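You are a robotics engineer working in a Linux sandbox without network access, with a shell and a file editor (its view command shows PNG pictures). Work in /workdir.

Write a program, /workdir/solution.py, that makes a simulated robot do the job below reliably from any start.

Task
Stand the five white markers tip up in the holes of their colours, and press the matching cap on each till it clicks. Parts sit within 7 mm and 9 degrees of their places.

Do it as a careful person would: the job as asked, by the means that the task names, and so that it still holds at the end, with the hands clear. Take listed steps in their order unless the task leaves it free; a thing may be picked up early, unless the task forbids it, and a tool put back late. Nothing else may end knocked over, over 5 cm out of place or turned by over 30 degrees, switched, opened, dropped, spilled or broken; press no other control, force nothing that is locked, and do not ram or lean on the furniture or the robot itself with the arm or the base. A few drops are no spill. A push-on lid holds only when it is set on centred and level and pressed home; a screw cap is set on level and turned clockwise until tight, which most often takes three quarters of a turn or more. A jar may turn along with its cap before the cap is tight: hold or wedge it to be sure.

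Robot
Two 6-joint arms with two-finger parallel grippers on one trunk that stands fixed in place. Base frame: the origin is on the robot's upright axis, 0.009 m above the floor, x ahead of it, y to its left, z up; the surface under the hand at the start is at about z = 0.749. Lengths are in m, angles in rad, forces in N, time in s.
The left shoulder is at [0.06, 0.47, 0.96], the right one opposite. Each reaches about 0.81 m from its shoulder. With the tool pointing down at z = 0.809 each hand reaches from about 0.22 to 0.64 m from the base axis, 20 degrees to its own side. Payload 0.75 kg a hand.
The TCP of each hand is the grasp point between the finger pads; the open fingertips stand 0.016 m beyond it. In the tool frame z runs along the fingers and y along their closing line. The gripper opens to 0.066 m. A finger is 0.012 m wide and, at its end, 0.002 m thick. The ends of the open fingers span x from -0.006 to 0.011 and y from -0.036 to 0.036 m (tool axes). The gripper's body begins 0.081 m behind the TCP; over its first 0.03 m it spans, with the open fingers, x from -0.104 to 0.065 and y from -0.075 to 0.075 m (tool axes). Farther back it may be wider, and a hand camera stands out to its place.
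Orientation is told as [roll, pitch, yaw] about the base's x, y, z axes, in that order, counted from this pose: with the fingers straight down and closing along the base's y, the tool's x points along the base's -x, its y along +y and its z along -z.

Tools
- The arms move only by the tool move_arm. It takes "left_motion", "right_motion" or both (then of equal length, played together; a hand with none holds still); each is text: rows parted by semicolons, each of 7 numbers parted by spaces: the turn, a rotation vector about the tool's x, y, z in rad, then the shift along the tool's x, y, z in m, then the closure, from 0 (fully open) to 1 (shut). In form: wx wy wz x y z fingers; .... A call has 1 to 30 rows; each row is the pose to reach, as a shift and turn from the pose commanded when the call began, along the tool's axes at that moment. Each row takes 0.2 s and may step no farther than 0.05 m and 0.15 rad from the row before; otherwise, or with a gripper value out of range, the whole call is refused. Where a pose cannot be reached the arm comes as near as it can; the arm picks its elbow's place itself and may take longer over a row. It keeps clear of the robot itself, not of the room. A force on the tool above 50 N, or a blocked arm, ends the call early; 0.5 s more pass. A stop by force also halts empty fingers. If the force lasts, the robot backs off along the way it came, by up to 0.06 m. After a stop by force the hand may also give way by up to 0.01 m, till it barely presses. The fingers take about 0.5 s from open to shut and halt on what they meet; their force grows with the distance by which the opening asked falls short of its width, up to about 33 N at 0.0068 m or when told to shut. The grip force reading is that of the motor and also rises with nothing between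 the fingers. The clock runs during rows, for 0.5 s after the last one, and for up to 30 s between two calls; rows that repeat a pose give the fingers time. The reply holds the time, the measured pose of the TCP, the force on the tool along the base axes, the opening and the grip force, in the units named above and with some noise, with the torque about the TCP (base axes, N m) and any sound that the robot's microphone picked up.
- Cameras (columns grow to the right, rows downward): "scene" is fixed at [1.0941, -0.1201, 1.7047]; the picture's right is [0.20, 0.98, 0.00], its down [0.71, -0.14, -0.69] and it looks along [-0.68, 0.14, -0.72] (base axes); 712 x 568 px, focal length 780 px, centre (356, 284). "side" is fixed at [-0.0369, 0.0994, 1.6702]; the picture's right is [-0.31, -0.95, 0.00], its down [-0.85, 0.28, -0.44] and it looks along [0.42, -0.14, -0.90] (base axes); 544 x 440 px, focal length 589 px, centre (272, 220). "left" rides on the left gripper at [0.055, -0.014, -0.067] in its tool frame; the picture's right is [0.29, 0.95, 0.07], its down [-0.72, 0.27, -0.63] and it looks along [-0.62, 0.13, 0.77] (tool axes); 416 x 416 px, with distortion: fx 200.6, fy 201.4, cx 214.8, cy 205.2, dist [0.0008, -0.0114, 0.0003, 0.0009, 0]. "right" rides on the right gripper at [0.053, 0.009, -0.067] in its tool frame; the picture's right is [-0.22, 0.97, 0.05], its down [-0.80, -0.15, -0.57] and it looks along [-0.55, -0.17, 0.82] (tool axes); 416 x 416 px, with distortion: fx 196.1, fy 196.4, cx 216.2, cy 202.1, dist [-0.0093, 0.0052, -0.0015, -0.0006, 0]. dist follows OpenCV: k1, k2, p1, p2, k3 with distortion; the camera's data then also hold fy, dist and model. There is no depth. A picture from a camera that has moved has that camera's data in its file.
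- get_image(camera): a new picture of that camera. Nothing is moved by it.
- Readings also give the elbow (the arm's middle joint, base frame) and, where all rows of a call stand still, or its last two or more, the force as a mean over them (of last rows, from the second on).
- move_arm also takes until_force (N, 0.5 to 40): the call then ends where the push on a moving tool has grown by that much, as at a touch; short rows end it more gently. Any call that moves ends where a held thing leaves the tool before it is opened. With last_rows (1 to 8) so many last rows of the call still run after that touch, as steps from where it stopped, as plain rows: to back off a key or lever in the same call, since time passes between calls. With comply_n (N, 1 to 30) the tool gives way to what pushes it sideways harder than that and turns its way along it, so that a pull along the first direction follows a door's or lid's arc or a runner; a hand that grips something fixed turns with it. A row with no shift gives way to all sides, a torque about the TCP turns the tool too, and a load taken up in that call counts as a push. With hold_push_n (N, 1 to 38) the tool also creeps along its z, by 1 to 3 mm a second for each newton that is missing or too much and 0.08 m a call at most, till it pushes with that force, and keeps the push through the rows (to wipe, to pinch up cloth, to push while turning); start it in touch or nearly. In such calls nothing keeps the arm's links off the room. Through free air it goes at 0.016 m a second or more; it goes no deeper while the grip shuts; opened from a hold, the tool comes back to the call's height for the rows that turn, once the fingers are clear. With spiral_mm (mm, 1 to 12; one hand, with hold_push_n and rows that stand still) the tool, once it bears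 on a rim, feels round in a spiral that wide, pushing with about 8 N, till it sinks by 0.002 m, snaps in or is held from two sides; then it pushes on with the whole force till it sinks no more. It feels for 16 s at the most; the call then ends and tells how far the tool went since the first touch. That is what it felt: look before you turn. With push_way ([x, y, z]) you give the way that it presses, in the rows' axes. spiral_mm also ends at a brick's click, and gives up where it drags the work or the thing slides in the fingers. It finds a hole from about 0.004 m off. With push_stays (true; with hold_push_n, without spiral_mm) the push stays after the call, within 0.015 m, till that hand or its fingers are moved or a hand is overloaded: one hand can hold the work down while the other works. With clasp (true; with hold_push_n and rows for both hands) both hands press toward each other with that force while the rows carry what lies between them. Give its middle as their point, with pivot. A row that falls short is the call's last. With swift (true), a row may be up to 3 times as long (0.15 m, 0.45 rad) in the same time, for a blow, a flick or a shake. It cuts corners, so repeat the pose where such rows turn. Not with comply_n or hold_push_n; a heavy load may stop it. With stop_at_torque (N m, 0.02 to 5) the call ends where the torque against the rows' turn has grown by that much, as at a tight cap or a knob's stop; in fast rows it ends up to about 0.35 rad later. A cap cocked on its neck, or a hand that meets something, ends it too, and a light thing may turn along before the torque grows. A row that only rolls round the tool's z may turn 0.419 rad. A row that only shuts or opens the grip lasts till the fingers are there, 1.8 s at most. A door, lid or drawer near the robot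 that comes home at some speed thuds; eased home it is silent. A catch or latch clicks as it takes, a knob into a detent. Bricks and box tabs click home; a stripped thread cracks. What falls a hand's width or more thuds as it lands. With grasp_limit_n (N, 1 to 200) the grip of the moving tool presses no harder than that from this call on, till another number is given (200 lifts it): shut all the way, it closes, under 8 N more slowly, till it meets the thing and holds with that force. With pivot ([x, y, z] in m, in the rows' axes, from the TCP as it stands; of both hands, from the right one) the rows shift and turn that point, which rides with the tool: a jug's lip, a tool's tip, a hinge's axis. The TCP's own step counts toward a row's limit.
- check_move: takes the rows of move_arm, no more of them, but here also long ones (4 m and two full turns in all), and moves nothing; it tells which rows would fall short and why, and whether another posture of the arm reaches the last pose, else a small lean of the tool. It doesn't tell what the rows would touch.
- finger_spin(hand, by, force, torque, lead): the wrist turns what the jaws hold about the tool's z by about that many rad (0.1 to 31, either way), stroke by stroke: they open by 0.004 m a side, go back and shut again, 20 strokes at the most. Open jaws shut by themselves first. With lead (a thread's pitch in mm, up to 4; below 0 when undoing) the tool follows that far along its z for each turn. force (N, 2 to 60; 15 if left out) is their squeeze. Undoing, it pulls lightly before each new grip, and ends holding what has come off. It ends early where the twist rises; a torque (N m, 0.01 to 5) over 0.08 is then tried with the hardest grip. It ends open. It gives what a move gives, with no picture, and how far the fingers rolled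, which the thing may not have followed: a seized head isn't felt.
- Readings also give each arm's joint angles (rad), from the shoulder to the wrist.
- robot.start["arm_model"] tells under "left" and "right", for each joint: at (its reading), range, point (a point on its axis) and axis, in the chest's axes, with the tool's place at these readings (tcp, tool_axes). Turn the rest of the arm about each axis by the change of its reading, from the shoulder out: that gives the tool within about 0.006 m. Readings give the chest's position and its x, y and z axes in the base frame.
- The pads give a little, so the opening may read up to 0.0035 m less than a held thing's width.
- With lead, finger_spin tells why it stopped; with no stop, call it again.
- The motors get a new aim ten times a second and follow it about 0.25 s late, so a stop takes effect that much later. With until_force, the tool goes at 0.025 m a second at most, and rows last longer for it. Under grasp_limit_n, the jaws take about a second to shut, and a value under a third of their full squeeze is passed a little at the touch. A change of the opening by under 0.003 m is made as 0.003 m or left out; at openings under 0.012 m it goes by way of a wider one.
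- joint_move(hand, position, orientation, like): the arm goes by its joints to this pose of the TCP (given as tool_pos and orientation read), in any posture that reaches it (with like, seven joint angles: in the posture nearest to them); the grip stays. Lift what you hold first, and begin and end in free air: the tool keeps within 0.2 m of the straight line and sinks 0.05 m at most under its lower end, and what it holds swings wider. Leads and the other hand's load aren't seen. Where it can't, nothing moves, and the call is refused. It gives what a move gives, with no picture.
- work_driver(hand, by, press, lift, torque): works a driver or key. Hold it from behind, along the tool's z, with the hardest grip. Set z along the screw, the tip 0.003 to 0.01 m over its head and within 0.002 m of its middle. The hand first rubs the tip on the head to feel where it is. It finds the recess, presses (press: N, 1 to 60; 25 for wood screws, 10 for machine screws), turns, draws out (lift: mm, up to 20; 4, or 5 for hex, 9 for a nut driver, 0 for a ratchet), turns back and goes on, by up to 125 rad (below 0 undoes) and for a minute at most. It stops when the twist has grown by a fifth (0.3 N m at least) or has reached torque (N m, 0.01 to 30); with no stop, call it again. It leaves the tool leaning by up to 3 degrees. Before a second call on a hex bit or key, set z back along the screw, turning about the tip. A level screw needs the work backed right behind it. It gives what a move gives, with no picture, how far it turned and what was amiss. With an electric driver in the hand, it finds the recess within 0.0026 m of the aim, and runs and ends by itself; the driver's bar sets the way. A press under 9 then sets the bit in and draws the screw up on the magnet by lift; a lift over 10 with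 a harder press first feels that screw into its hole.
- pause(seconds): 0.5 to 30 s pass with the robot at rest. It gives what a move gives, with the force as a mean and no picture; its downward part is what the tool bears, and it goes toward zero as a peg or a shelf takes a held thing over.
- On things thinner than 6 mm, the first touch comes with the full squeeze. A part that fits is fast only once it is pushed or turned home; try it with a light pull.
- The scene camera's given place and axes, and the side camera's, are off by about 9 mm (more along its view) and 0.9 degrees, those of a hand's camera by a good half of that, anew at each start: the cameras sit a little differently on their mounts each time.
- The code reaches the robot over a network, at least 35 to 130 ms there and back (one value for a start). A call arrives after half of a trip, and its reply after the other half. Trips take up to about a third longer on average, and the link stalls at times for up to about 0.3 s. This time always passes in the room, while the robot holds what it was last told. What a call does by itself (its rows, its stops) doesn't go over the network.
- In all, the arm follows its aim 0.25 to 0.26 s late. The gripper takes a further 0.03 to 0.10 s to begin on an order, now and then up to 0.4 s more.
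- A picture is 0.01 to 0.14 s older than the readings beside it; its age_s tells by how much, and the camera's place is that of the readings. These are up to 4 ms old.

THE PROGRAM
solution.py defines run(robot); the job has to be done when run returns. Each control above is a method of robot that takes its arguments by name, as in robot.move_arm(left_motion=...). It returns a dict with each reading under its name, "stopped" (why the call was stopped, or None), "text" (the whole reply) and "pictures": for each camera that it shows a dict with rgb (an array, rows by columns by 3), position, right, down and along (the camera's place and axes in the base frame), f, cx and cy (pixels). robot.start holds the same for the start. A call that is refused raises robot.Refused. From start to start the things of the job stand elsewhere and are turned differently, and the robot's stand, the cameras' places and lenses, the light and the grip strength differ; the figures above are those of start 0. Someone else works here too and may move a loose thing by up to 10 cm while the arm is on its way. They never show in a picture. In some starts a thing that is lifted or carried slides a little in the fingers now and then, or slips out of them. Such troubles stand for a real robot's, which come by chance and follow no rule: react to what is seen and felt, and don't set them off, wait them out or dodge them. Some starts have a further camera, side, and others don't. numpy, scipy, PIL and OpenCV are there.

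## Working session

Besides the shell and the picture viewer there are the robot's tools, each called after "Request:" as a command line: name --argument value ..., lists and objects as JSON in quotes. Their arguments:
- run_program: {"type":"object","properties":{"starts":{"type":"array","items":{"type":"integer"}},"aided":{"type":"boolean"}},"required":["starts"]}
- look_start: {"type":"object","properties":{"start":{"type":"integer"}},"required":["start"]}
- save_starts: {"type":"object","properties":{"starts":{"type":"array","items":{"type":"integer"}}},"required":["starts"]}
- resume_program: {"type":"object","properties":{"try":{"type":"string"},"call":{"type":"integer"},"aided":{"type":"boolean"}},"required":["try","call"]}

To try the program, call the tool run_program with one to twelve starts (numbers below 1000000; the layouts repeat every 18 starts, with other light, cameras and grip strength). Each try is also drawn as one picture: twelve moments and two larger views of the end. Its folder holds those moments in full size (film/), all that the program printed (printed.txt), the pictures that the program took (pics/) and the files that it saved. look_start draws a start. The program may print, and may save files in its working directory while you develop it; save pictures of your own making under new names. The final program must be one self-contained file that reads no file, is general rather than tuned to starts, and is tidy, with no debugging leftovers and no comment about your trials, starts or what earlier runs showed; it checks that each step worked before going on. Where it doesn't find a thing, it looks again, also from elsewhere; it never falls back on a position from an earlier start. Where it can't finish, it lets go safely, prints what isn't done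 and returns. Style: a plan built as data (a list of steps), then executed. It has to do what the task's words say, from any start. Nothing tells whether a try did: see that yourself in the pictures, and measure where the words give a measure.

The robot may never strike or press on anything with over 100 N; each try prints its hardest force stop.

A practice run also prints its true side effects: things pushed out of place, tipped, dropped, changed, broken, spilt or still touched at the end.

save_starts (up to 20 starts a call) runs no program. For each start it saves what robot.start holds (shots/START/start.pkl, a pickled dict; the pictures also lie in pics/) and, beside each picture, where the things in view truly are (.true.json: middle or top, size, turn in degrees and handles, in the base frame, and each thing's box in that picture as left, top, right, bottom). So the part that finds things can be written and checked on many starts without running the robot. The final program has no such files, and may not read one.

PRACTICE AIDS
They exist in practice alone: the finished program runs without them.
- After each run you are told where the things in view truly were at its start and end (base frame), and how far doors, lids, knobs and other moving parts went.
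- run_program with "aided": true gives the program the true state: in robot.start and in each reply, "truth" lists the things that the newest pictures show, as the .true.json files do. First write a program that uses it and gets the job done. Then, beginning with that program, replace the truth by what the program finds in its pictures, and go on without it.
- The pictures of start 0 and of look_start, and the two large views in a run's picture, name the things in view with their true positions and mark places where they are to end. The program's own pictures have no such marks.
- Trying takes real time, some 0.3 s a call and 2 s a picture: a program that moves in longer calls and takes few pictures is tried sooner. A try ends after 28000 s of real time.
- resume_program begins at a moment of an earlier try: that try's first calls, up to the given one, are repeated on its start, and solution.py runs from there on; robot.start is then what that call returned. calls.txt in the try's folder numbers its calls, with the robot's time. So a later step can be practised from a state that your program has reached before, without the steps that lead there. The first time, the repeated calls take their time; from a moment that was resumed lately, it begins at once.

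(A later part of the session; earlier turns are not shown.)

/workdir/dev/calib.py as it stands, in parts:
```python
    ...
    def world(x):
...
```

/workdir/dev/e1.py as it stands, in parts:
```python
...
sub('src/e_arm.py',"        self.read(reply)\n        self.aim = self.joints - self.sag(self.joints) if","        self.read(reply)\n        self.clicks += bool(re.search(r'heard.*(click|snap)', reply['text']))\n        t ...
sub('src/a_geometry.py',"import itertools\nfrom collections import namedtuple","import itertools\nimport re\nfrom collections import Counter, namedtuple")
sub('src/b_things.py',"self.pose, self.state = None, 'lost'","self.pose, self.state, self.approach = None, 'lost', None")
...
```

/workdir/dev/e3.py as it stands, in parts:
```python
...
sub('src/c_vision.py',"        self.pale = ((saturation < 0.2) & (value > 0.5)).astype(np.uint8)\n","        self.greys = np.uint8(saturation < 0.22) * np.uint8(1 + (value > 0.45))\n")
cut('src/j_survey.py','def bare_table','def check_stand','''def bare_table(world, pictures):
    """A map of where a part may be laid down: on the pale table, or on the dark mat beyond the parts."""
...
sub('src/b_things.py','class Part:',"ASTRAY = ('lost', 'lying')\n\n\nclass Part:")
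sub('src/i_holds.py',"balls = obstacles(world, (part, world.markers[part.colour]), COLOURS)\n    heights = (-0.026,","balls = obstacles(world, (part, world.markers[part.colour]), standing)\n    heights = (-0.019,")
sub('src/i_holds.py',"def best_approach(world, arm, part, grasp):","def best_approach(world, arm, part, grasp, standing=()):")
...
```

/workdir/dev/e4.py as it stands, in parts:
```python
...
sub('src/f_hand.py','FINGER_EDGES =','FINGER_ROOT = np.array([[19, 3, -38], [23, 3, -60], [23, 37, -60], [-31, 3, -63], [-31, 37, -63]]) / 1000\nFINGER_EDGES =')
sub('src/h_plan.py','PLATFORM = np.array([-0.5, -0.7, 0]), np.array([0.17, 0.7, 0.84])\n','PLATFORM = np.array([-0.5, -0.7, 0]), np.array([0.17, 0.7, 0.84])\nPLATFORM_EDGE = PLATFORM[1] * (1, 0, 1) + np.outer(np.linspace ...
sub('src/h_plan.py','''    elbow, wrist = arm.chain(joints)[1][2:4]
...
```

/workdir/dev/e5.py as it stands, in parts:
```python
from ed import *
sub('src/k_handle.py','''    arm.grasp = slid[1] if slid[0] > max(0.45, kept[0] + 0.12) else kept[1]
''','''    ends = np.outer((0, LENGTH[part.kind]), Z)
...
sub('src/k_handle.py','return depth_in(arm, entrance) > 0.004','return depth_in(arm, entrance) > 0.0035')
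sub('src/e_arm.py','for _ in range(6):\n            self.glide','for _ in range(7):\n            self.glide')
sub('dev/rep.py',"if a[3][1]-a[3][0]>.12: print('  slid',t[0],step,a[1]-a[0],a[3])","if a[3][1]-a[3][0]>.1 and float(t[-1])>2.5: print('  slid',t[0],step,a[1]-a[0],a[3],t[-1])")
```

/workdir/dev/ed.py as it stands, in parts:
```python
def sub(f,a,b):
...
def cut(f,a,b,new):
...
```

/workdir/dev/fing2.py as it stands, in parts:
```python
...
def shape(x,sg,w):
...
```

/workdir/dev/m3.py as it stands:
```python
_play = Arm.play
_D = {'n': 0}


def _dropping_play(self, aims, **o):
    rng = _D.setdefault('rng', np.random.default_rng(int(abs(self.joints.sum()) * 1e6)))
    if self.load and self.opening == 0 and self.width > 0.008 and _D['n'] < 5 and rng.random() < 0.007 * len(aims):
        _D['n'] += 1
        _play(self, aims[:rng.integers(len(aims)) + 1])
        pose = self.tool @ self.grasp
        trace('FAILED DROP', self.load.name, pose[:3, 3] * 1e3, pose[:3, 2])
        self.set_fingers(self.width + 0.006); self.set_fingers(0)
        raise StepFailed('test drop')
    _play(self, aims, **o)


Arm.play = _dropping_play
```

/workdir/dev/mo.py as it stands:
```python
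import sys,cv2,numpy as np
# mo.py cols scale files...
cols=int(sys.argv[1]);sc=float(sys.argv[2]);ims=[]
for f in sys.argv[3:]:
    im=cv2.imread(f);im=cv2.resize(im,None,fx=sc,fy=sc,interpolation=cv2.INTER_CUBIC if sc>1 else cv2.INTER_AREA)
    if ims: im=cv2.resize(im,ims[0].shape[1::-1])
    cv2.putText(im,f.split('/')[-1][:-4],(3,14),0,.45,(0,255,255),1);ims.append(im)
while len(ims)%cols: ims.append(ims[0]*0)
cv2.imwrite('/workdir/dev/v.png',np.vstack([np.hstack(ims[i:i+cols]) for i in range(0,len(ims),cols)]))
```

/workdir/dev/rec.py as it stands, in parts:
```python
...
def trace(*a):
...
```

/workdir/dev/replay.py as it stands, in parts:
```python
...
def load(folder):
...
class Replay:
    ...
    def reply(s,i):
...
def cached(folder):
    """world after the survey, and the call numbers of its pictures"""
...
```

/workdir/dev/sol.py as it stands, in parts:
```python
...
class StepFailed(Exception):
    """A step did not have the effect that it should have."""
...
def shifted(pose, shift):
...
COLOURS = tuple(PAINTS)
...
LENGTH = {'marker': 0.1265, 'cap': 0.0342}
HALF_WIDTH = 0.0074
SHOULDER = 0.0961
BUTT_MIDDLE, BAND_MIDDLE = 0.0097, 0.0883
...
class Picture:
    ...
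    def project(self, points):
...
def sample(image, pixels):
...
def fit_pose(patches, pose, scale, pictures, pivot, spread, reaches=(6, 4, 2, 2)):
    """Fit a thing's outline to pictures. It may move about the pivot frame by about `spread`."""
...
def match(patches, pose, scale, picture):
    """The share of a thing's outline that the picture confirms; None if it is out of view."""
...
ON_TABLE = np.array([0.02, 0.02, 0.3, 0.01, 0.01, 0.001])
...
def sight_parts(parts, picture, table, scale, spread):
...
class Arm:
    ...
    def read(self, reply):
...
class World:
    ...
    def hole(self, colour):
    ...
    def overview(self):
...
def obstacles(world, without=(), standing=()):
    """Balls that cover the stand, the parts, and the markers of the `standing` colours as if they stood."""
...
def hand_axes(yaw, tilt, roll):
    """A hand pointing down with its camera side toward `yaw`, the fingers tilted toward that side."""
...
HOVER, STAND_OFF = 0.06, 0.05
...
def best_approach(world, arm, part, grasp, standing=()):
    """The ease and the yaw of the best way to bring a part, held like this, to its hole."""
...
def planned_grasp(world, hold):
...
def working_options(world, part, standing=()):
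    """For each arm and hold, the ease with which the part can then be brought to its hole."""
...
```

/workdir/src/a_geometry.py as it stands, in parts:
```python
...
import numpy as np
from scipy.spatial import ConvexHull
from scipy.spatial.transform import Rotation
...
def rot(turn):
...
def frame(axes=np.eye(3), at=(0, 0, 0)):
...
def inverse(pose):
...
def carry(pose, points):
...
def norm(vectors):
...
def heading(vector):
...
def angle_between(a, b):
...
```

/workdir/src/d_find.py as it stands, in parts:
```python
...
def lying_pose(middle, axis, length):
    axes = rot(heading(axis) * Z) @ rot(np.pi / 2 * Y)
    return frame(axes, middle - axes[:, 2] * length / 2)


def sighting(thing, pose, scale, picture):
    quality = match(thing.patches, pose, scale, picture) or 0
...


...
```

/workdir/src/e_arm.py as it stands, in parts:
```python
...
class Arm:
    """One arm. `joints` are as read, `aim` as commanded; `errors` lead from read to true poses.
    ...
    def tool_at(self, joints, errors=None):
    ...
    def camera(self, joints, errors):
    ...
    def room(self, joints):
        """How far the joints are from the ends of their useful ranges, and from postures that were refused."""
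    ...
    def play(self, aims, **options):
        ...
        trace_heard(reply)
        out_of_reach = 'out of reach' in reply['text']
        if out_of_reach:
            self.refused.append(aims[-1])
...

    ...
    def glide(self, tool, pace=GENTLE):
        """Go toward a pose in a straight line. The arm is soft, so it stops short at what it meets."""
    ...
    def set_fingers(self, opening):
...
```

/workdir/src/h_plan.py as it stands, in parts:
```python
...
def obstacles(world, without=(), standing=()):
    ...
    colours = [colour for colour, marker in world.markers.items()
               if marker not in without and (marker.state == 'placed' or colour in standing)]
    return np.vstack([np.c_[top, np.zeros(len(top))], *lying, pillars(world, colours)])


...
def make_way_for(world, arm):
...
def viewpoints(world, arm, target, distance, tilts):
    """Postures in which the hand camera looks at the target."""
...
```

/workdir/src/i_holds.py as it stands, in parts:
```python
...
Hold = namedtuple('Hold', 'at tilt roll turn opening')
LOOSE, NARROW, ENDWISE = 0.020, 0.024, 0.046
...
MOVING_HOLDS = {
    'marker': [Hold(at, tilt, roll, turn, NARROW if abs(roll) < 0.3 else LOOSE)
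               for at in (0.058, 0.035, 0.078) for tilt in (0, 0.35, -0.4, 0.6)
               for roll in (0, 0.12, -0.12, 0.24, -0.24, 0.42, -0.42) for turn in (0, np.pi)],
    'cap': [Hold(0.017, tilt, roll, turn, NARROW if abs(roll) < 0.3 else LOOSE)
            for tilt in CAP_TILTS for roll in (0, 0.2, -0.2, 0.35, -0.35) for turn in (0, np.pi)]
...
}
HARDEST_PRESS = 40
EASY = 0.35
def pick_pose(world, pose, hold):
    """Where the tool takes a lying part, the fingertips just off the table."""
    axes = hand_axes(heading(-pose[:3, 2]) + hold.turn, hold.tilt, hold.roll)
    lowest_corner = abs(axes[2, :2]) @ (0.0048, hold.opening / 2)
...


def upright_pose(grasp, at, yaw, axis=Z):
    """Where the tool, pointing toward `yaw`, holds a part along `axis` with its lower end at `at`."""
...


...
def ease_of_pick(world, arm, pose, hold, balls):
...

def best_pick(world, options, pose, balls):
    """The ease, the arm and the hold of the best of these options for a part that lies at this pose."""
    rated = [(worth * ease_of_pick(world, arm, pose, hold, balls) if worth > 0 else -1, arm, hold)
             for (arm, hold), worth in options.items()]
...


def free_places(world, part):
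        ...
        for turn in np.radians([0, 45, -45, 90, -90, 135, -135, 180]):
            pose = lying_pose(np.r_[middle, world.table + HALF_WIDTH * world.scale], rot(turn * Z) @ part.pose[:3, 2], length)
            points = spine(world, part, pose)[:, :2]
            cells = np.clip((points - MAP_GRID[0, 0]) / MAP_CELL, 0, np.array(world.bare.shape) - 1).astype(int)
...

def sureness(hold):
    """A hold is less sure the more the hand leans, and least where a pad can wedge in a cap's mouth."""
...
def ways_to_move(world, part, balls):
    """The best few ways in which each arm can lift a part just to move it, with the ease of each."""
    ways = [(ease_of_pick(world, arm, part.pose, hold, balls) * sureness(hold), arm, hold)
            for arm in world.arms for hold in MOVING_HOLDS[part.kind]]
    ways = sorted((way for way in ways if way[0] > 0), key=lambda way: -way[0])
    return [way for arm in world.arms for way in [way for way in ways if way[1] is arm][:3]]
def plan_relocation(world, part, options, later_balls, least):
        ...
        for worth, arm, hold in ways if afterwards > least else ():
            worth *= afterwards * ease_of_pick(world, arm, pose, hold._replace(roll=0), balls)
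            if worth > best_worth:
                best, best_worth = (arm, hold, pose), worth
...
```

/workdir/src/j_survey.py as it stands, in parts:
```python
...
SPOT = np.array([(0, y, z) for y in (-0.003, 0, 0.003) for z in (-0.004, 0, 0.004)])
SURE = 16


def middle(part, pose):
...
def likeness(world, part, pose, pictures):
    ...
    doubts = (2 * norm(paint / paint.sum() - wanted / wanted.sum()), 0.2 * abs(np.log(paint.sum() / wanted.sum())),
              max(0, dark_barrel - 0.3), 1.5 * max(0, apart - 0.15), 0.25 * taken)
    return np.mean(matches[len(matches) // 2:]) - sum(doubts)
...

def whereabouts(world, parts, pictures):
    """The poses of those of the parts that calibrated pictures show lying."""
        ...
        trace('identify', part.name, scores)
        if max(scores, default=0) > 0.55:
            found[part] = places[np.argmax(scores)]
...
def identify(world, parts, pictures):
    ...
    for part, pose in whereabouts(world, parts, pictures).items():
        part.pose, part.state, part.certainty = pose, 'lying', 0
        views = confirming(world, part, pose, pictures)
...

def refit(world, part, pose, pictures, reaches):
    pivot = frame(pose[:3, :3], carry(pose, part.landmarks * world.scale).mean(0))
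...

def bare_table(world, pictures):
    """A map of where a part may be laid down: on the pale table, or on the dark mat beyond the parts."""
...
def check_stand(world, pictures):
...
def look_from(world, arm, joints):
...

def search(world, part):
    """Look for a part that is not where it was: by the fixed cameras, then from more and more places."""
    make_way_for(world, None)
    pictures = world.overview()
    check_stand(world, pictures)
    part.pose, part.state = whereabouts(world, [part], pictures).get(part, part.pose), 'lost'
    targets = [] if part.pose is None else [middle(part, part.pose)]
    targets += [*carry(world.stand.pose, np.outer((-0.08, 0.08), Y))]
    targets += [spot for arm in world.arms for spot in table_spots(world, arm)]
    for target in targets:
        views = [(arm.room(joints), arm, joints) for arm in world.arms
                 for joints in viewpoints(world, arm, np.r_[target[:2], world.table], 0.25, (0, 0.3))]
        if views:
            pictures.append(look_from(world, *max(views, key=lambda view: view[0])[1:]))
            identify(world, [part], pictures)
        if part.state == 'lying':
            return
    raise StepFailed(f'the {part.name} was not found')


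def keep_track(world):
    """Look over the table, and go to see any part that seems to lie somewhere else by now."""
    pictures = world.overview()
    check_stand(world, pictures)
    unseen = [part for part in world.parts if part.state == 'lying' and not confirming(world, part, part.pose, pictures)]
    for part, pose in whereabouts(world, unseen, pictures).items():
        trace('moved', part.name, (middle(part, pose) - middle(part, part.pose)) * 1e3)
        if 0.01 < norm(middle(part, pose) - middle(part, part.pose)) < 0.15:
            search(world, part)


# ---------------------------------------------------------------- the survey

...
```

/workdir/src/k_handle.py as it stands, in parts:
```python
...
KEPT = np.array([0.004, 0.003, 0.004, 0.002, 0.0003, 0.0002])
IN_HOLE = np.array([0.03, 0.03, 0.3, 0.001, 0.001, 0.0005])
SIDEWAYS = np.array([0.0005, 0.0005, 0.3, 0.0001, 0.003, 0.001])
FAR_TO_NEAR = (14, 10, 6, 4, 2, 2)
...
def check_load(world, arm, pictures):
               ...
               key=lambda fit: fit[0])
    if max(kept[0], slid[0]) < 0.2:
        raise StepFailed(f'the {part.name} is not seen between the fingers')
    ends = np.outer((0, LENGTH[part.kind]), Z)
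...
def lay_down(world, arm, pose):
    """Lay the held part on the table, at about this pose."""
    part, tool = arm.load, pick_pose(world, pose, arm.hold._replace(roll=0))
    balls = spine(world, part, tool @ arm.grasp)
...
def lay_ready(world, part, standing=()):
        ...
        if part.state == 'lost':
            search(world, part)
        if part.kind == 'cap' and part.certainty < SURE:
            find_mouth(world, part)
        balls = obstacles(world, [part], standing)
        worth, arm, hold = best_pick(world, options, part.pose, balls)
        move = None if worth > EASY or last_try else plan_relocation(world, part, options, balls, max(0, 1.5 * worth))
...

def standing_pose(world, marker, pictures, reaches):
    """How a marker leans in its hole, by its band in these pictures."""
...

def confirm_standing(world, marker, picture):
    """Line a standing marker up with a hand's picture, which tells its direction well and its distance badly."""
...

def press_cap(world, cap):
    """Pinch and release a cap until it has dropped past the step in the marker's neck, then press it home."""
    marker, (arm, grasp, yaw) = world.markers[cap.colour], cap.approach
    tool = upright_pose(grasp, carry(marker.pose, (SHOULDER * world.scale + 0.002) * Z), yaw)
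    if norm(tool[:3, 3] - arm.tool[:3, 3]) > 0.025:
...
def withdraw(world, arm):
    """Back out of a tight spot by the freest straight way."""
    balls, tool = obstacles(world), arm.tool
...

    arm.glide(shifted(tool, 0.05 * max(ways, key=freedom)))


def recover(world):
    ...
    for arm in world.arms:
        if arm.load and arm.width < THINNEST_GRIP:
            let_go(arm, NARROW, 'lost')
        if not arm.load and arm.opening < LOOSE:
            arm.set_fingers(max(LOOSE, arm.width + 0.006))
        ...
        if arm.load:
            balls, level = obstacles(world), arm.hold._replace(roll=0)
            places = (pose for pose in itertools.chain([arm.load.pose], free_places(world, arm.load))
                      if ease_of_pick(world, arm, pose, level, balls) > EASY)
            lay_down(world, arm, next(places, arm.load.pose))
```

```bash
cd /workdir; python dev/rep.py 022 | grep -v "test drop\|slid" | cut -c1-260; for s in 219 220; do awk '$2=="stand"' runs/022_start$s/trace.txt | grep -v "\[ *-\?0\.[0-9]* *-\?0\.[0-9]* " ; done
```

```text
== 022_start218
   133 FAILED DROP orange marker [399.3 223.7 802.8] [-0.  0.  1.]
   147 moved orange marker [40.3 -4.4 -0. ]
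   239 FAILED DROP blue marker [303.6 426.4 865.8] [ 1.  -0.2  0.2]
   240 HEARD heard: thud stand the blue marker
   241 FAILED DROP blue marker [303.7 426.3 866.5] [ 1.  -0.1  0.2]
   264 FAILED DROP blue marker [380.2 164.2 941.6] [-0.   0.1  1. ]
   265 HEARD heard: thud, thud stand the blue marker
   293 FAILED DROP purple marker [216.  363.3 857.2] [0.9 0.3 0.2]
   308 FAILED stand the purple marker in its hole the purple marker is no longer where it was
   cal 12 8 probes 101100001111111 down 33 34 34 35 33 snaps 20 20 16 20 16 cov 1.0 1.0 1.0 1.0 1.0 | 147idom0.66 151idom0.6 256take0.61 258take0.60 308take0.48 353take0.62 355take0.55 366take0.58 368take0.53
== 022_start219
   80 FAILED DROP purple marker [583.  158.9 825.8] [ 0. -0.  1.]
   110 FAILED stand the purple marker in its hole the purple marker was not found
   152 FAILED DROP red marker [359.2 151.4 796.2] [ 0.1 -1.  -0. ]
   227 FAILED DROP orange marker [ 457.9 -112.9  877.9] [-0.2  1.  -0.1]
   228 HEARD heard: thud stand the orange marker
   288 FAILED DROP orange marker [477.5 146.3 792.7] [0. 0. 1.]
   299 moved orange marker [ -8.1 -33.2  -0.3]
   315 FAILED stand the green marker in its hole the green marker is no longer where it was
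   363 FAILED DROP green marker [512.  144.5 763.2] [-0.  0.  1.]
   759 moved green cap [-10.7  -0.1  -0.2]
   cal 11 10 probes 00101000111221112 down 35 33 25 34 32 snaps 16 16 12 16 16 cov 1.0 1.0 1.0 1.0 1.0 | 180load0.5 427hole0.71 738lean0.62 759idgc0.62 765endsg-18 769endsg19 779lean0.63 793lean0.63
== 022_start220
   76 FAILED DROP purple marker [368.  201.3 806.2] [ 0.3 -0.9  0. ]
   153 FAILED DROP orange marker [405.5 224.5 845.6] [ 0.6  0.8 -0.2]
   158 moved green marker [-12.    0.5  -0.5]
   214 FAILED DROP green marker [325.8 263.2 787.7] [ 1.   0.1 -0. ]
   262 FAILED DROP green marker [461.3 111.1 807.4] [-0.  0.  1.]
   369 moved green marker [-24.7 -27.1   0.2]
   410 FAILED DROP purple marker [444.1  33.8 814.5] [-0. -0.  1.]
   420 moved purple marker [ 15.2 -43.8  -0.2]
   426 moved orange cap [-13.8  -0.7  -0.1]
   cal 13 10 probes 10200601111111 down 33 35 33 33 33 snaps 12 12 12 12 12 cov 1.0 1.0 1.0 1.0 1.0 | 431endso-1 478hole0.70 566endso14 604lean0.48 642lean0.43 666endsb24 706lean0.35 743lean0.36
== 022_start221
   125 FAILED DROP red marker [455.1  90.5 797.7] [0. 0. 1.]
   141 moved red marker [ 1.4 38.6 -0.1]
   174 FAILED DROP red marker [455.4  93.  797.9] [ 0. -0.  1.]
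   180 HEARD heard: thud stand the orange marker
   228 FAILED DROP green marker [316.2 176.1 806.9] [ 1.   0.1 -0. ]
   312 FAILED stand the purple marker in its hole the purple marker is no longer where it was
   334 FAILED DROP purple marker [265.1 -48.9 814. ] [0.8 0.5 0. ]
   355 FAILED DROP red marker [344.6 146.  830.1] [ 0.5 -0.9  0. ]
   cal 12 11 probes 0110120001211211 down 33 34 33 33 34 snaps 8 8 8 8 8 cov 1.0 1.0 1.0 1.0 1.0 | 342idrm0.66 345idrm0.67 363idrm0.52 366idrm0.65 463hole0.69 601lean0.69
== 022_start222
   111 FAILED DROP orange marker [414.5 268.8 861.4] [ 0.3 -0.1  0.9]
   326 FAILED DROP orange cap [463.2 247.  913.3] [ 0. -0.  1.]
   327 HEARD heard: thud put the orange cap
   356 FAILED put the orange cap on the orange cap was not found
   450 FAILED DROP purple cap [345.3 209.5 899.8] [0. 0. 1.]
   484 FAILED put the purple cap on the purple cap was not found
   510 FAILED put the orange cap on the orange cap was not found
   536 FAILED put the orange cap on the orange cap was not found
   563 FAILED put the purple cap on the purple cap was not found
   590 FAILED put the purple cap on the purple cap was not found
   616 FAILED put the orange cap on the orange cap was not found
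   642 FAILED put the orange cap on the orange cap was not found
   669 FAILED put the purple cap on the purple cap was not found
   696 FAILED put the purple cap on the purple cap was not found
   cal 11 7 probes 101111100110000000000 down 34 35 33 35 33 snaps 16 16 16 cov 1.0 1.0 1.0 | 90hole0.54 153hole0.53 184hole0.68 217hole0.58 254hole0.66 291lean0.62 325lean0.57 348idoc0.51 351idoc0.51 353idoc0.51 356idoc0.51 372lean0.57 407lean0.55 447lean0.4 
== 022_start223
   95 FAILED DROP red marker [488.9 106.5 821.5] [ 0. -0.  1.]
   109 FAILED stand the red marker in its hole the red marker is no longer where it was
   137 FAILED DROP orange marker [419.6 151.8 834.3] [0.4 0.1 0.9]
   142 moved purple cap [ 15.2 -11.3   0.8]
   156 FAILED stand the orange marker in its hole the orange marker is no longer where it was
   292 FAILED DROP red marker [434.4 214.5 807.4] [ 1.   0.1 -0. ]
   319 FAILED DROP red marker [447.1 103.9 843. ] [0. 0. 1.]
   408 FAILED DROP red cap [332.5 221.5 777.6] [ 0.3  1.  -0. ]
   cal 12 12 probes 00001210021011111 down 35 34 33 33 34 snaps 12 12 12 12 16 cov 1.0 1.0 1.0 1.0 1.0 | 109take0.49 142idpc0.61 145idpc0.63 148endsp-1 153idom0.6 156take0.51 255hole0.15 272idrm0.63 275idrm0.63 278take0.66 430lean0.65 468lean0.66 539endsb19 54
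299 stand [-3.6  9.4  0. ] [0.91, 0.93]
272 stand [-19.5   1.6   0. ] [0.2, 0.91]
369 stand [-0.9 -1.3  0. ] [0.3, 0.86]
420 stand [-8.7  0.7  0. ] [0.45, 0.83]
```

```bash
cd /workdir/dev && cat > t_slip.py <<'E'
from replay import *
for folder in ('012_start118','013_start117','017_start122'):
    S,L=load('/workdir/runs/'+folder)
    for n,(name,kw,r) in enumerate(L):
        if r.get('stopped'):
            side=next(k for k in kw if k.endswith('motion')).split('_')[0];print(folder,n+1,r['stopped'])
            for m in range(n-2,n+3):
                q=L[m][2]
                if L[m][0]=='move_arm': print('   ',m+1,q['time'],q[side+'_tool_pos'],q[side+'_gripper_width'],q[side+'_finger_force'])
E
python t_slip.py; cd ..; rm -f dev/v.png; cd dev; python mo.py 4 0.9 $(python - <<'E'
from replay import *
for run,a,b in (('022_start222',327,340),('022_start222',452,466),('022_start219',82,96)):
    S,L=load('/workdir/runs/'+run);print(*[e[2]['file'] for e in L[a:b] if e[0]=='get_image'][:4][::-1])
E
)
```

```text
012_start118 72 stopped in row 5 (left hand): the held thing left the tool; the commanded pose is now the measured one
    70 130.3 [0.279, 0.3403, 0.7668] 0.0239 0.1
    71 131.4 [0.2793, 0.3402, 0.7667] 0.0144 22.8
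    72 133.5 [0.2793, 0.3403, 0.8134] 0.0 18.3
    73 134.7 [0.2792, 0.3403, 0.8134] 0.0239 0.0
    74 137.1 [0.3307, 0.4719, 1.0201] 0.0239 0.0
013_start117 263 stopped in row 11 (right hand): the held thing left the tool; the commanded pose is now the measured one
    261 371.9 [0.3688, -0.083, 0.8395] 0.0138 33.3
    263 374.9 [0.3659, -0.083, 0.813] 0.0 25.4
    264 376.1 [0.366, -0.0834, 0.8122] 0.024 0.0
017_start122 321 stopped in row 1 (left hand): the held thing left the tool; the commanded pose is now the measured one
    320 459.2 [0.3649, 0.252, 0.884] 0.0144 0.1
    321 459.8 [0.3648, 0.2502, 0.8854] 0.0 25.0
    322 461.0 [0.3648, 0.2502, 0.8855] 0.024 0.0
```

View /workdir/dev/v.png

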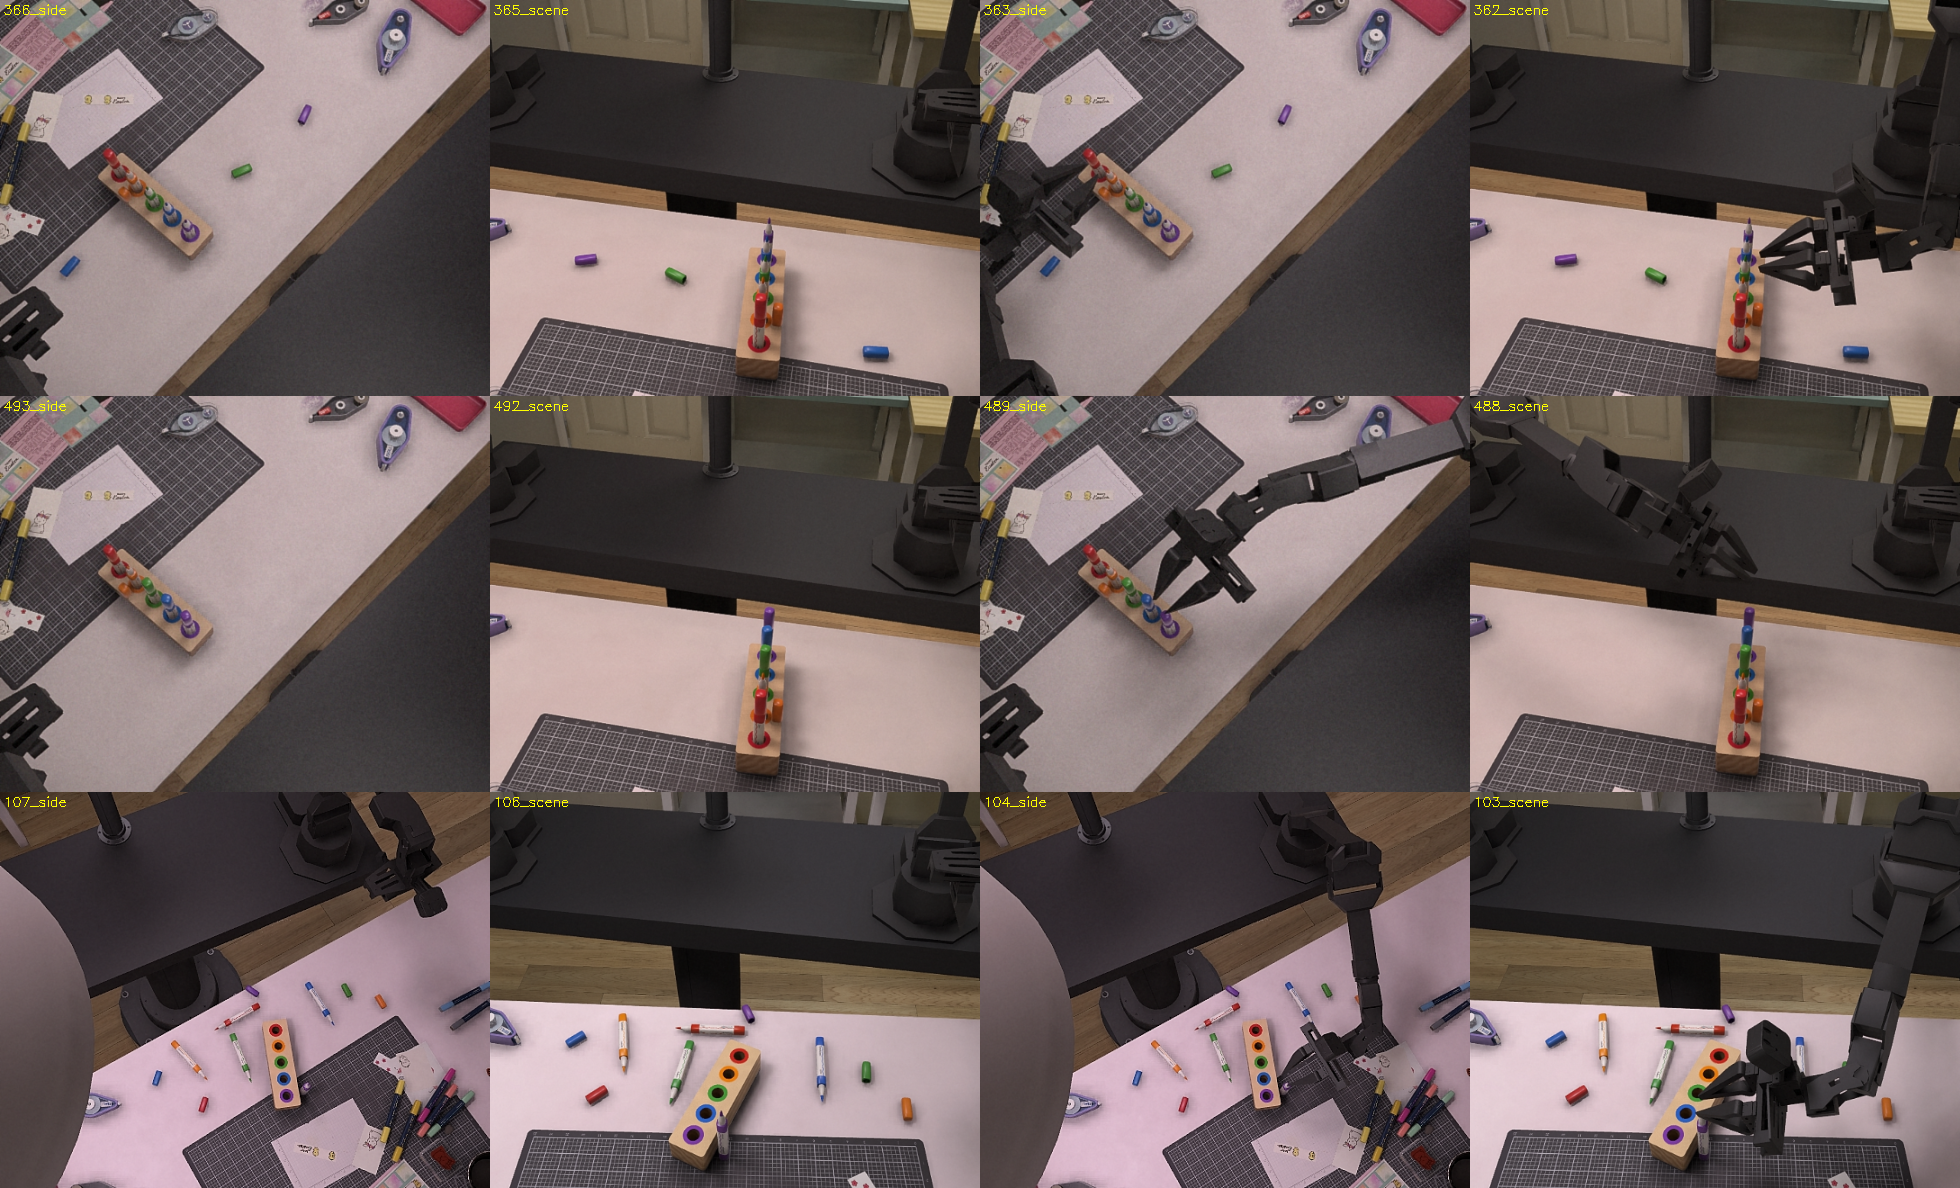

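```bash
cd /workdir && cp -r src src_ctx5_before_stray && cd dev && python - <<'E'
from ed import *
# poses with any slope
sub('src/d_find.py',"""def sighting(""",'''def sloping_pose(point, axis, along):
    """The pose, with its y level, of a part that has this point at that distance along it."""
    axes = rot(heading(axis) * Z) @ rot(angle_between(Z, axis) * Y)
    return frame(axes, point - axes[:, 2] * along)


def bearing(pose):
    """The way in which a part points over the table; of an upright one, the way in which it faces."""
    return heading(pose[:3, 1]) - np.pi / 2


def sighting(''')
sub('src/d_find.py',"""    axes = rot(heading(axis) * Z) @ rot(np.pi / 2 * Y)
    return frame(axes, middle - axes[:, 2] * length / 2)
""","""    return sloping_pose(middle, axis * (1, 1, 0) + 1e-9 * X, length / 2)
""")
sub('src/i_holds.py',"hand_axes(heading(-pose[:3, 2]) + hold.turn,","hand_axes(bearing(pose) + np.pi + hold.turn,")
sub('src/i_holds.py',"def upright_pose(",'''def laying_hold(hold, grasp):
    """The hold by which a part that sits like this in the fingers comes down as level as it can."""
    if hold.opening == ENDWISE:
        return hold
    across, _, ahead = grasp[:3, 2]
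    return hold._replace(tilt=np.clip(np.arctan(ahead / (across or 1e-9)), -0.9, 0.6), roll=0, turn=np.pi * (across > 0))


def upright_pose(''')
sub('src/i_holds.py',"balls) if worth > 0 else -1, arm, hold)","balls) if worth > 0 and is_level(pose) else -1, arm, hold)")
sub('src/i_holds.py',"def best_pick(",'''def is_level(pose):
    return abs(pose[2, 2]) < 0.15


def best_pick(''')
sub('src/i_holds.py',"""    ways = [(ease_of_pick(world, arm, part.pose, hold, balls) * sureness(hold), arm, hold)
            for arm in world.arms for hold in MOVING_HOLDS[part.kind]]
""","""    holds = (UPRIGHT_HOLDS if abs(part.pose[2, 2]) > 0.97 else MOVING_HOLDS)[part.kind]
    ways = [(ease_of_pick(world, arm, part.pose, hold, balls) * sureness(hold), arm, hold)
            for arm in world.arms for hold in holds]
""")
sub('src/i_holds.py',"HARDEST_PRESS = 40","""UPRIGHT_HOLDS = {kind: [Hold(at, tilt, 0, turn, NARROW) for tilt in (-0.7, 0.6) for turn in np.radians(range(0, 360, 15))]
                 for kind, at in (('marker', 0.065), ('cap', 0.017))}
HARDEST_PRESS = 40""")
sub('src/i_holds.py',"""            worth *= afterwards * ease_of_pick(world, arm, pose, hold._replace(roll=0), balls)
""","""            level = laying_hold(hold, inverse(pick_pose(world, part.pose, hold)) @ part.pose)
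            worth *= afterwards * ease_of_pick(world, arm, pose, level, balls)
""")
sub('src/i_holds.py',"""            pose = lying_pose(np.r_[middle, world.table + HALF_WIDTH * world.scale], rot(turn * Z) @ part.pose[:3, 2], length)
""","""            axis = rot((bearing(part.pose) + turn) * Z) @ X
            pose = lying_pose(np.r_[middle, world.table + HALF_WIDTH * world.scale], axis, length)
""")
sub('src/k_handle.py',"pick_pose(world, pose, arm.hold._replace(roll=0))","pick_pose(world, pose, laying_hold(arm.hold, arm.grasp))")
sub('src/k_handle.py',"obstacles(world), arm.hold._replace(roll=0)","obstacles(world), laying_hold(arm.hold, arm.grasp)")
sub('src/k_handle.py',"""                      if ease_of_pick(""","""                      if is_level(pose) and ease_of_pick(""")
cut('src/j_survey.py',"def refit(","def bare_table(",'''def refit(world, part, pose, pictures, reaches, spread=AS_IT_LIES):
    pivot = frame(rot(bearing(pose) * Z), carry(pose, part.landmarks * world.scale).mean(0))
    return fit_pose(part.patches, pose, world.scale, pictures, pivot, spread, reaches)


''')
sub('src/j_survey.py',"SURE = 16\n","""SURE, LIKE_ENOUGH = 16, 0.55
AS_IT_LIES = np.array([0.01, 0.03, 0.3, 0.01, 0.01, 0.0015])
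ANY_SLOPE = np.array([0.01, 0.3, 0.3, 0.01, 0.01, 0.01])
IN_HOLE = np.array([0.03, 0.03, 0.3, 0.001, 0.001, 0.0005])
SPACE = np.moveaxis(np.mgrid[-0.16:0.16:0.004, -0.16:0.16:0.004, 0:0.15:0.004], 0, -1)
""")
sub('src/j_survey.py',"default=0) > 0.55","default=0) > LIKE_ENOUGH")
sub('src/k_handle.py',"IN_HOLE = np.array([0.03, 0.03, 0.3, 0.001, 0.001, 0.0005])\n","")
s=open('/workdir/src/k_handle.py').read();sp=s[s.index('def standing_pose('):s.index('def confirm_standing(')]
sub('src/k_handle.py',sp,'')
sub('src/j_survey.py',"def bare_table(",'''def colour_spots(world, part, pictures):
    """Points in the space round a part's last place that several pictures show in its colour."""
    points = (SPACE + (*part.pose[:2, 3], world.table)).reshape(len(SPACE), -1, 3)
    label = COLOURS.index(part.colour) + 1
    votes = sum(np.float32(sample(picture.labels, picture.project(points)) == label) for picture in pictures)
    votes = ndimage.gaussian_filter(np.maximum(votes - 1, 0).reshape(SPACE.shape[:3]), 1.3)
    peaks = (votes == ndimage.maximum_filter(votes, 5)) & (votes > 0.3)
    return points.reshape(SPACE.shape)[peaks][np.argsort(-votes[peaks])[:5]]


def odd_poses(world, part, pictures):
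    """Poses in which a fallen part may stand, lean or lie on something."""
    spots, scale = colour_spots(world, part, pictures), world.scale
    if part.kind == 'cap':
        poses = [sloping_pose(spot, axis, LENGTH['cap'] / 2) for spot in spots[:3] for axis in (Z, X, Y, X + Y, X - Y)
                 if norm((spot - world.hole(part.colour))[:2]) > 0.01]
    else:
        poses = [sloping_pose(band, band - butt, BAND_MIDDLE * scale) for butt, band in itertools.permutations(spots, 2)
                 if abs(norm(band - butt) - (BAND_MIDDLE - BUTT_MIDDLE) * scale) < 0.015]
    return [refit(world, part, pose, pictures, (6, 4, 2, 2), ANY_SLOPE) for pose in poses]


'''+sp+'''def is_in_place(world, part, pictures):
    """Whether a part that got away has dropped into its hole, or over the tip of its marker."""
    marker = world.markers[part.colour]
    if part is not marker and marker.state != 'placed':
        return False
    pose, patches = standing_pose(world, marker, pictures, (6, 4, 2, 2)), marker.patches[1:2]
    if part is not marker:
        pose, patches = pose @ frame(at=(SHOULDER + 0.007) * world.scale * Z), part.patches
        pose = fit_pose(patches, pose, world.scale, pictures, pose, IN_HOLE * (2, 2, 1, 0.5, 0.5, 2), (4, 3, 2, 2))
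    trace('in place', part.name, (pose[:3, 3] - world.hole(part.colour)) * 1e3, [match(patches, pose, world.scale, p) for p in pictures])
    matches = [value for picture in pictures if (value := match(patches, pose, world.scale, picture)) is not None]
    return sum(value > 0.55 for value in matches) >= max(2, len(matches) / 2)


def bare_table(''')
sub('src/a_geometry.py',"from scipy.spatial import ConvexHull","from scipy import ndimage\nfrom scipy.spatial import ConvexHull")
E
python build.py; cat > t_odd.py <<'E'
from replay import *
import time
for folder in sorted(glob.glob('/workdir/runs/'+sys.argv[1]+'*')):
    w,_=cached(folder);T=[l.split() for l in open(folder+'/trace.txt')];L=w.robot.L
    for i,t in enumerate(T):
        if t[1:3]!=['FAILED','DROP']: continue
        part=(w.markers if t[4]=='marker' else w.caps)[t[3]];pos=np.array(re.findall(r'\[(.*?)\]',' '.join(t))[0].split(),float)/1e3
        ids=[int(u[0]) for u in T[i:] if u[1]=='identify' and u[2:4]==t[3:5]]
        ids=[n for k,n in enumerate(ids) if n-int(t[0])<36 and (k==0 or n-ids[k-1]<8)][:5]
        if not ids: continue
        P=[at(w,n) for n in [ids[0]-1]+ids];P=[p for p in P if p];check_stand(w,P[:2])
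        part.pose=frame(part.pose[:3,:3],pos);st=part.state;part.state='lost'
        if part.kind=='cap': w.markers[part.colour].state='placed'
        for k in sorted({3,len(P)}):
            t0=time.time();C=odd_poses(w,part,P[:k]);sc=[likeness(w,part,c,P[:k]) for c in C];o=np.argsort(sc)[::-1]
            ly=whereabouts(w,[part],P[:k]).get(part)
            log=[];sol.trace=lambda *a:log.append(a);ip=is_in_place(w,part,P[:k]);sol.trace=lambda *a:None
            print(folder[-3:],t[0],part.name,k,'flat',None if ly is None else round(likeness(w,part,ly,P[:k]),2),'odd',[(round(sc[j],2),(middle(part,C[j])-w.table*Z)*1e3,round(C[j][2,2],2)) for j in o[:1]],np.round(np.array(sc)[o[1:4]]*100),ip,np.array([np.nan if x is None else x for x in log[-1][-1]]),'%.1fs'%(time.time()-t0))
        part.state='lost'
E
python t_odd.py 022 | sed 's/array//g'
```

```text
218 133 orange marker 3 flat 0.57 odd [(0, ([385.7, 225.6,  67.3]), -0.91)] [0] False [0.  0.1 0.1] 0.2s
218 133 orange marker 4 flat 0.71 odd [(0, ([385.7, 225.6,  67.3]), -0.91)] [0] False [0.  0.1 0.1 nan] 0.3s
218 239 blue marker 3 flat 0.84 odd [(0.85, ([344. , 417.8,   8.5]), -0.0)] [61.] False [0.  0.2 nan] 0.3s
218 241 blue marker 3 flat 0.84 odd [(0.85, ([344. , 417.8,   8.5]), -0.0)] [62.] False [0.  0.2 nan] 0.3s
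218 293 purple marker 3 flat 0.86 odd [(0.85, ([276. , 358.8,   8.2]), -0.02)] [65.] False [0.  0.1 nan] 0.3s
219 80 purple marker 3 flat None odd [(0, ([586.1, 111.7,  30.9]), -0.93)] [0 0 0] False [0.  0.4 0. ] 0.2s
219 80 purple marker 6 flat None odd [(0.54, ([592.3, 158. ,  64.2]), 1.0)] [0. 0. 0.] False [0.  0.4 0.  0.  0.  nan] 0.7s
219 152 red marker 3 flat 0.88 odd [(0.89, ([370.8,  89.2,   8.6]), -0.0)] [55.  0.  0.] False [0.4 0.1 0. ] 0.5s
219 227 orange marker 3 flat 0.74 odd [(0.75, ([468.5, -57.1,   7.1]), -0.01)] [42.] False [0.  0.2 nan] 0.3s
219 288 orange marker 3 flat 0.71 odd [(0, ([474.8, 163.3,  66.9]), -0.97)] [0 0 0] False [0.  0.3 0.2] 0.3s
219 288 orange marker 4 flat 0.76 odd [(0, ([470.4, 163.8,  49.8]), -0.97)] [0 0 0] False [0.  0.3 0.2 nan] 0.4s
219 363 green marker 2 flat None odd [(0, ([503.3, 144.5,  27.6]), -0.91)] [0] False [0.  0.3] 0.1s
219 363 green marker 3 flat None odd [(0, ([503.3, 144.5,  27.6]), -0.91)] [0] False [0.  0.3] 0.1s
220 76 purple marker 3 flat 0.9 odd [(0.91, ([375.8, 137.2,   8.2]), 0.03)] [55.  0.  0.] False [0.  0.4 0. ] 0.4s
220 153 orange marker 3 flat 0.84 odd [(0.83, ([502. , 260.6,   9.4]), -0.0)] [66.  0.  0.] False [0.2 0.3 0. ] 0.4s
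220 214 green marker 3 flat 0.81 odd [(0.81, ([390.9, 268.6,   7.6]), 0.01)] [0. 0. 0.] False [0.  0.4 nan] 0.4s
220 262 green marker 2 flat 0.63 odd [] [] False [0.  0.4] 0.1s
220 262 green marker 3 flat 0.63 odd [] [] False [0.  0.4] 0.2s
220 410 purple marker 3 flat 0.82 odd [(0, ([374.5,  42.7,  14.6]), -0.37)] [0] False [0.  0.4 0.4] 0.3s
220 410 purple marker 4 flat 0.95 odd [(0.94, ([571. , 115.7,  11.4]), 0.0)] [67. 67. 53.] False [0.  0.4 0.4 nan] 0.5s
221 125 red marker 3 flat 0.75 odd [] [] False [0.  0.2 0.2] 0.3s
221 125 red marker 4 flat 0.72 odd [] [] False [0.  0.2 0.2 nan] 0.4s
221 228 green marker 3 flat 0.7 odd [(0.72, ([381.2, 172.3,   8.8]), -0.01)] [35.] False [0.  0.2 nan] 0.3s
221 355 red marker 3 flat 0.67 odd [(0.64, ([394.1, 110.3,   8.4]), -0.0)] [49.] False [0.  0.2 0. ] 0.3s
222 111 orange marker 3 flat 0.86 odd [(0.86, ([439.4, 293.3,   5.9]), -0.01)] [59.  0.  0.] False [0.2 0.1 0.2] 0.5s
222 326 orange cap 3 flat None odd [(0.72, ([464.2, 246.4,  65.4]), 1.0)] [51. 31.  6.] False [0.  0.1 nan] 0.3s
222 326 orange cap 6 flat None odd [(0.75, ([463.9, 246.5,  66. ]), 1.0)] [21.  0.  0.] False [ 0.  0. nan  0.  0. nan] 0.4s
222 450 purple cap 3 flat None odd [(0.19, ([345.8, 221.9,  42. ]), -0.31)] [15.  0.  0.] True [0.6 0.6 0.7] 0.2s
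222 450 purple cap 6 flat None odd [(0, ([347.9, 199.7,  12.6]), 0.03)] [0 0 0] True [0.6 0.7 0.8 nan nan 0.6] 0.4s
223 95 red marker 3 flat 0.79 odd [(0.79, ([575.3, 130.3,   8.2]), -0.0)] [41.  0.  0.] False [0.  0.1 0.1] 0.4s
223 137 orange marker 3 flat 0.6 odd [(0.83, ([562.2, 217.8,  13.6]), -0.15)] [52. 31.  0.] False [0.  0.4 nan] 0.3s
223 292 red marker 3 flat 0.91 odd [(0.9, ([492.2, 233. ,   8.1]), 0.02)] [47.] False [0.  0.3 nan] 0.3s
```

```bash
cd /workdir/dev && python - <<'E'
from ed import *
sub('src/j_survey.py',"max(0, dark_barrel - 0.3),","max(0, dark_barrel - 0.3) * (part.kind == 'cap'),")
sub('src/j_survey.py',"value > 0.55 for value in matches","value > 0.5 for value in matches")
cut('src/j_survey.py',"def whereabouts(","        part.pose, part.state, part.certainty",'''def whereabouts(world, parts, pictures, fallen=False):
    """The poses of those of the parts that calibrated pictures show lying or, if fallen, in any pose."""
    sightings = [seen for picture in pictures
                 for seen in sight_parts(parts, picture, world.table, world.scale, ON_TABLE)]
    found = {}
    for part in parts:
        places = []
        for seen in sorted((seen for seen in sightings if seen.thing is part), key=lambda seen: -seen.quality):
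            marks = carry(seen.pose, part.landmarks)
            if all(norm(marks - carry(pose, part.landmarks)).max() > 0.008 for pose in places):
                places.append(seen.pose)
        flat = [refit(world, part, pose, pictures, (3, 2, 2)) for pose in places[:6]]
        odd = odd_poses(world, part, pictures) if fallen else []
        rated = [(score - handicap, pose) for poses, handicap in ((flat, 0), (odd, 0.08)) for pose in poses
                 if (score := likeness(world, part, pose, pictures)) > LIKE_ENOUGH]
        trace('identify', part.name, [likeness(world, part, pose, pictures) for pose in flat], [likeness(world, part, pose, pictures) for pose in odd])
        if rated:
            found[part] = max(rated, key=lambda entry: entry[0])[1]
    return found


def identify(world, parts, pictures, fallen=False):
    """Note where these lost parts lie, and which way round, as far as the pictures show it."""
    for part, pose in whereabouts(world, parts, pictures, fallen).items():
''')
cut('src/j_survey.py',"def search(","def keep_track(",'''def search(world, part):
    """Look for a part that is not where it was: by the fixed cameras, then from more and more places."""
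    def promise(view):
        arm, joints = view
        eye = arm.camera(joints, arm.errors)[:3, 3]
        return min(arm.room(joints), 0.2) * min(0.2, *(norm(eye - picture.eye) for picture in pictures))

    make_way_for(world, None)
    pictures = world.overview()
    check_stand(world, pictures)
    last = world.stand.pose if part.pose is None else part.pose
    likely = whereabouts(world, [part], pictures).get(part, last)
    part.pose, part.state = last, 'lost'
    targets = [middle(part, pose) for pose in (likely, last, last)]
    targets += [*carry(world.stand.pose, np.outer((-0.08, 0.08), Y))]
    targets += [spot for arm in world.arms for spot in table_spots(world, arm)]
    for target in targets:
        views = [(arm, joints) for arm in world.arms
                 for joints in viewpoints(world, arm, np.r_[target[:2], world.table], 0.25, (-0.3, 0, 0.3))]
        if not views:
            continue
        pictures.append(look_from(world, *max(views, key=promise)))
        if is_in_place(world, part, pictures):
            part.state, part.approach = 'placed', None
        else:
            identify(world, [part], pictures, fallen=True)
        if part.state != 'lost':
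            return
    raise StepFailed(f'the {part.name} was not found')


''')
sub('src/k_handle.py',"""            search(world, part)
        if part.kind == 'cap' and part.certainty < SURE:
""","""            search(world, part)
        if part.state == 'placed':
            raise StepFailed(f'the {part.name} has dropped into place by itself')
        if part.kind == 'cap' and part.certainty < SURE and is_level(part.pose):
""")
sub('src/k_handle.py',"""    if max(kept[0], slid[0]) < 0.2:
""","""    if max(kept[0], slid[0]) < 0.3:
        part.state = 'lost'
""")
sub('src/e_arm.py',"""        out_of_reach = 'out of reach' in reply['text']
""","""        if self.load and 'left the tool' in (reply['stopped'] or ''):
            self.load.state = 'lost'
        out_of_reach = 'out of reach' in reply['text']
""")
sub('src/k_handle.py',"""        if arm.load and arm.width < THINNEST_GRIP:
            let_go(arm, NARROW, 'lost')
""","""        if arm.load and (arm.load.state == 'lost' or arm.width < THINNEST_GRIP):
            arm.load.pose = arm.tool @ arm.grasp
            let_go(arm, arm.hold.opening, 'lost')
""")
sub('src/k_handle.py',"""    arm.glide(shifted(tool, 0.05 * max(ways, key=freedom)))
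""","""    arm.glide(shifted(tool, HOVER * Z if arm.load else STAND_OFF * max(ways, key=freedom)))
""")
sub('src/k_handle.py','"""Back out of a tight spot by the freest straight way."""','"""Back out of a tight spot: straight up with a load, else by the freest straight way."""')
sub('src/h_plan.py',"(marker.state == 'placed' or colour in standing)","(marker.state in ('placed', 'lost') or colour in standing)")
sub('src/k_handle.py',"""    marker, (arm, grasp, yaw) = world.markers[cap.colour], cap.approach
""","""    marker, (arm, grasp, yaw) = world.markers[cap.colour], cap.approach or way_to_cap(world, cap)
""")
sub('src/k_handle.py',"def press_cap(",'''def way_to_cap(world, cap):
    """The arm, the grasp and the yaw by which to take hold of a cap that is loose on its marker."""
    options = working_options(world, cap)
    arm, hold = max(options, key=options.get)
    grasp = planned_grasp(world, hold)
    return arm, grasp, best_approach(world, arm, cap, grasp)[1]


def press_cap(''')
# drop test: stop as the robot does, mostly near the stand
open('m3.py','w').write('''_play = Arm.play
_D = {'marker': 0, 'cap': 0}


def _dropping_play(self, aims, **o):
    rng = _D.setdefault('rng', np.random.default_rng(int(abs(self.joints.sum()) * 1e6)))
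    if self.load and self.opening == 0 and self.width > 0.008 and _D[self.load.kind] < 3:
        k = rng.integers(len(aims))
        up = (self.tool_at(aims[k]) @ self.grasp)[2, 2] > 0.9
        if rng.random() < (0.016 if up else 0.002) * len(aims):
            _D[self.load.kind] += 1
            _play(self, aims[:k + 1])
            pose = self.tool @ self.grasp
            trace('FAILED DROP', self.load.name, pose[:3, 3] * 1e3, pose[:3, 2])
            self.set_fingers(self.width + 0.004); self.set_fingers(0)
            if self.width < 0.008:
                self.load.state = 'lost'
                raise StepFailed('test drop')
            trace('FAILED REGRIP', self.width)
            aims = aims[k:]
    _play(self, aims, **o)


Arm.play = _dropping_play
print = lambda *a: None
''')
E
python build.py rec m1 m3; python t_odd.py 022_start219 | sed 's/array//g' | head -2; python t_sim.py "[2,10]"
```

```text
219 80 purple marker 3 flat None odd [(0, ([586.1, 111.7,  30.9]), -0.93)] [0 0 0] False [0.  0.4 0. ] 0.2s
219 80 purple marker 6 flat None odd [(0.54, ([592.3, 158. ,  64.2]), 1.0)] [0. 0. 0.] False [0.  0.4 0.  0.  0.  nan] 0.7s
2 2 524 gm> rm> pm> rc> gc> bc>  12s
10 10 531 om> pm> oc> rm> rc>  13s
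```

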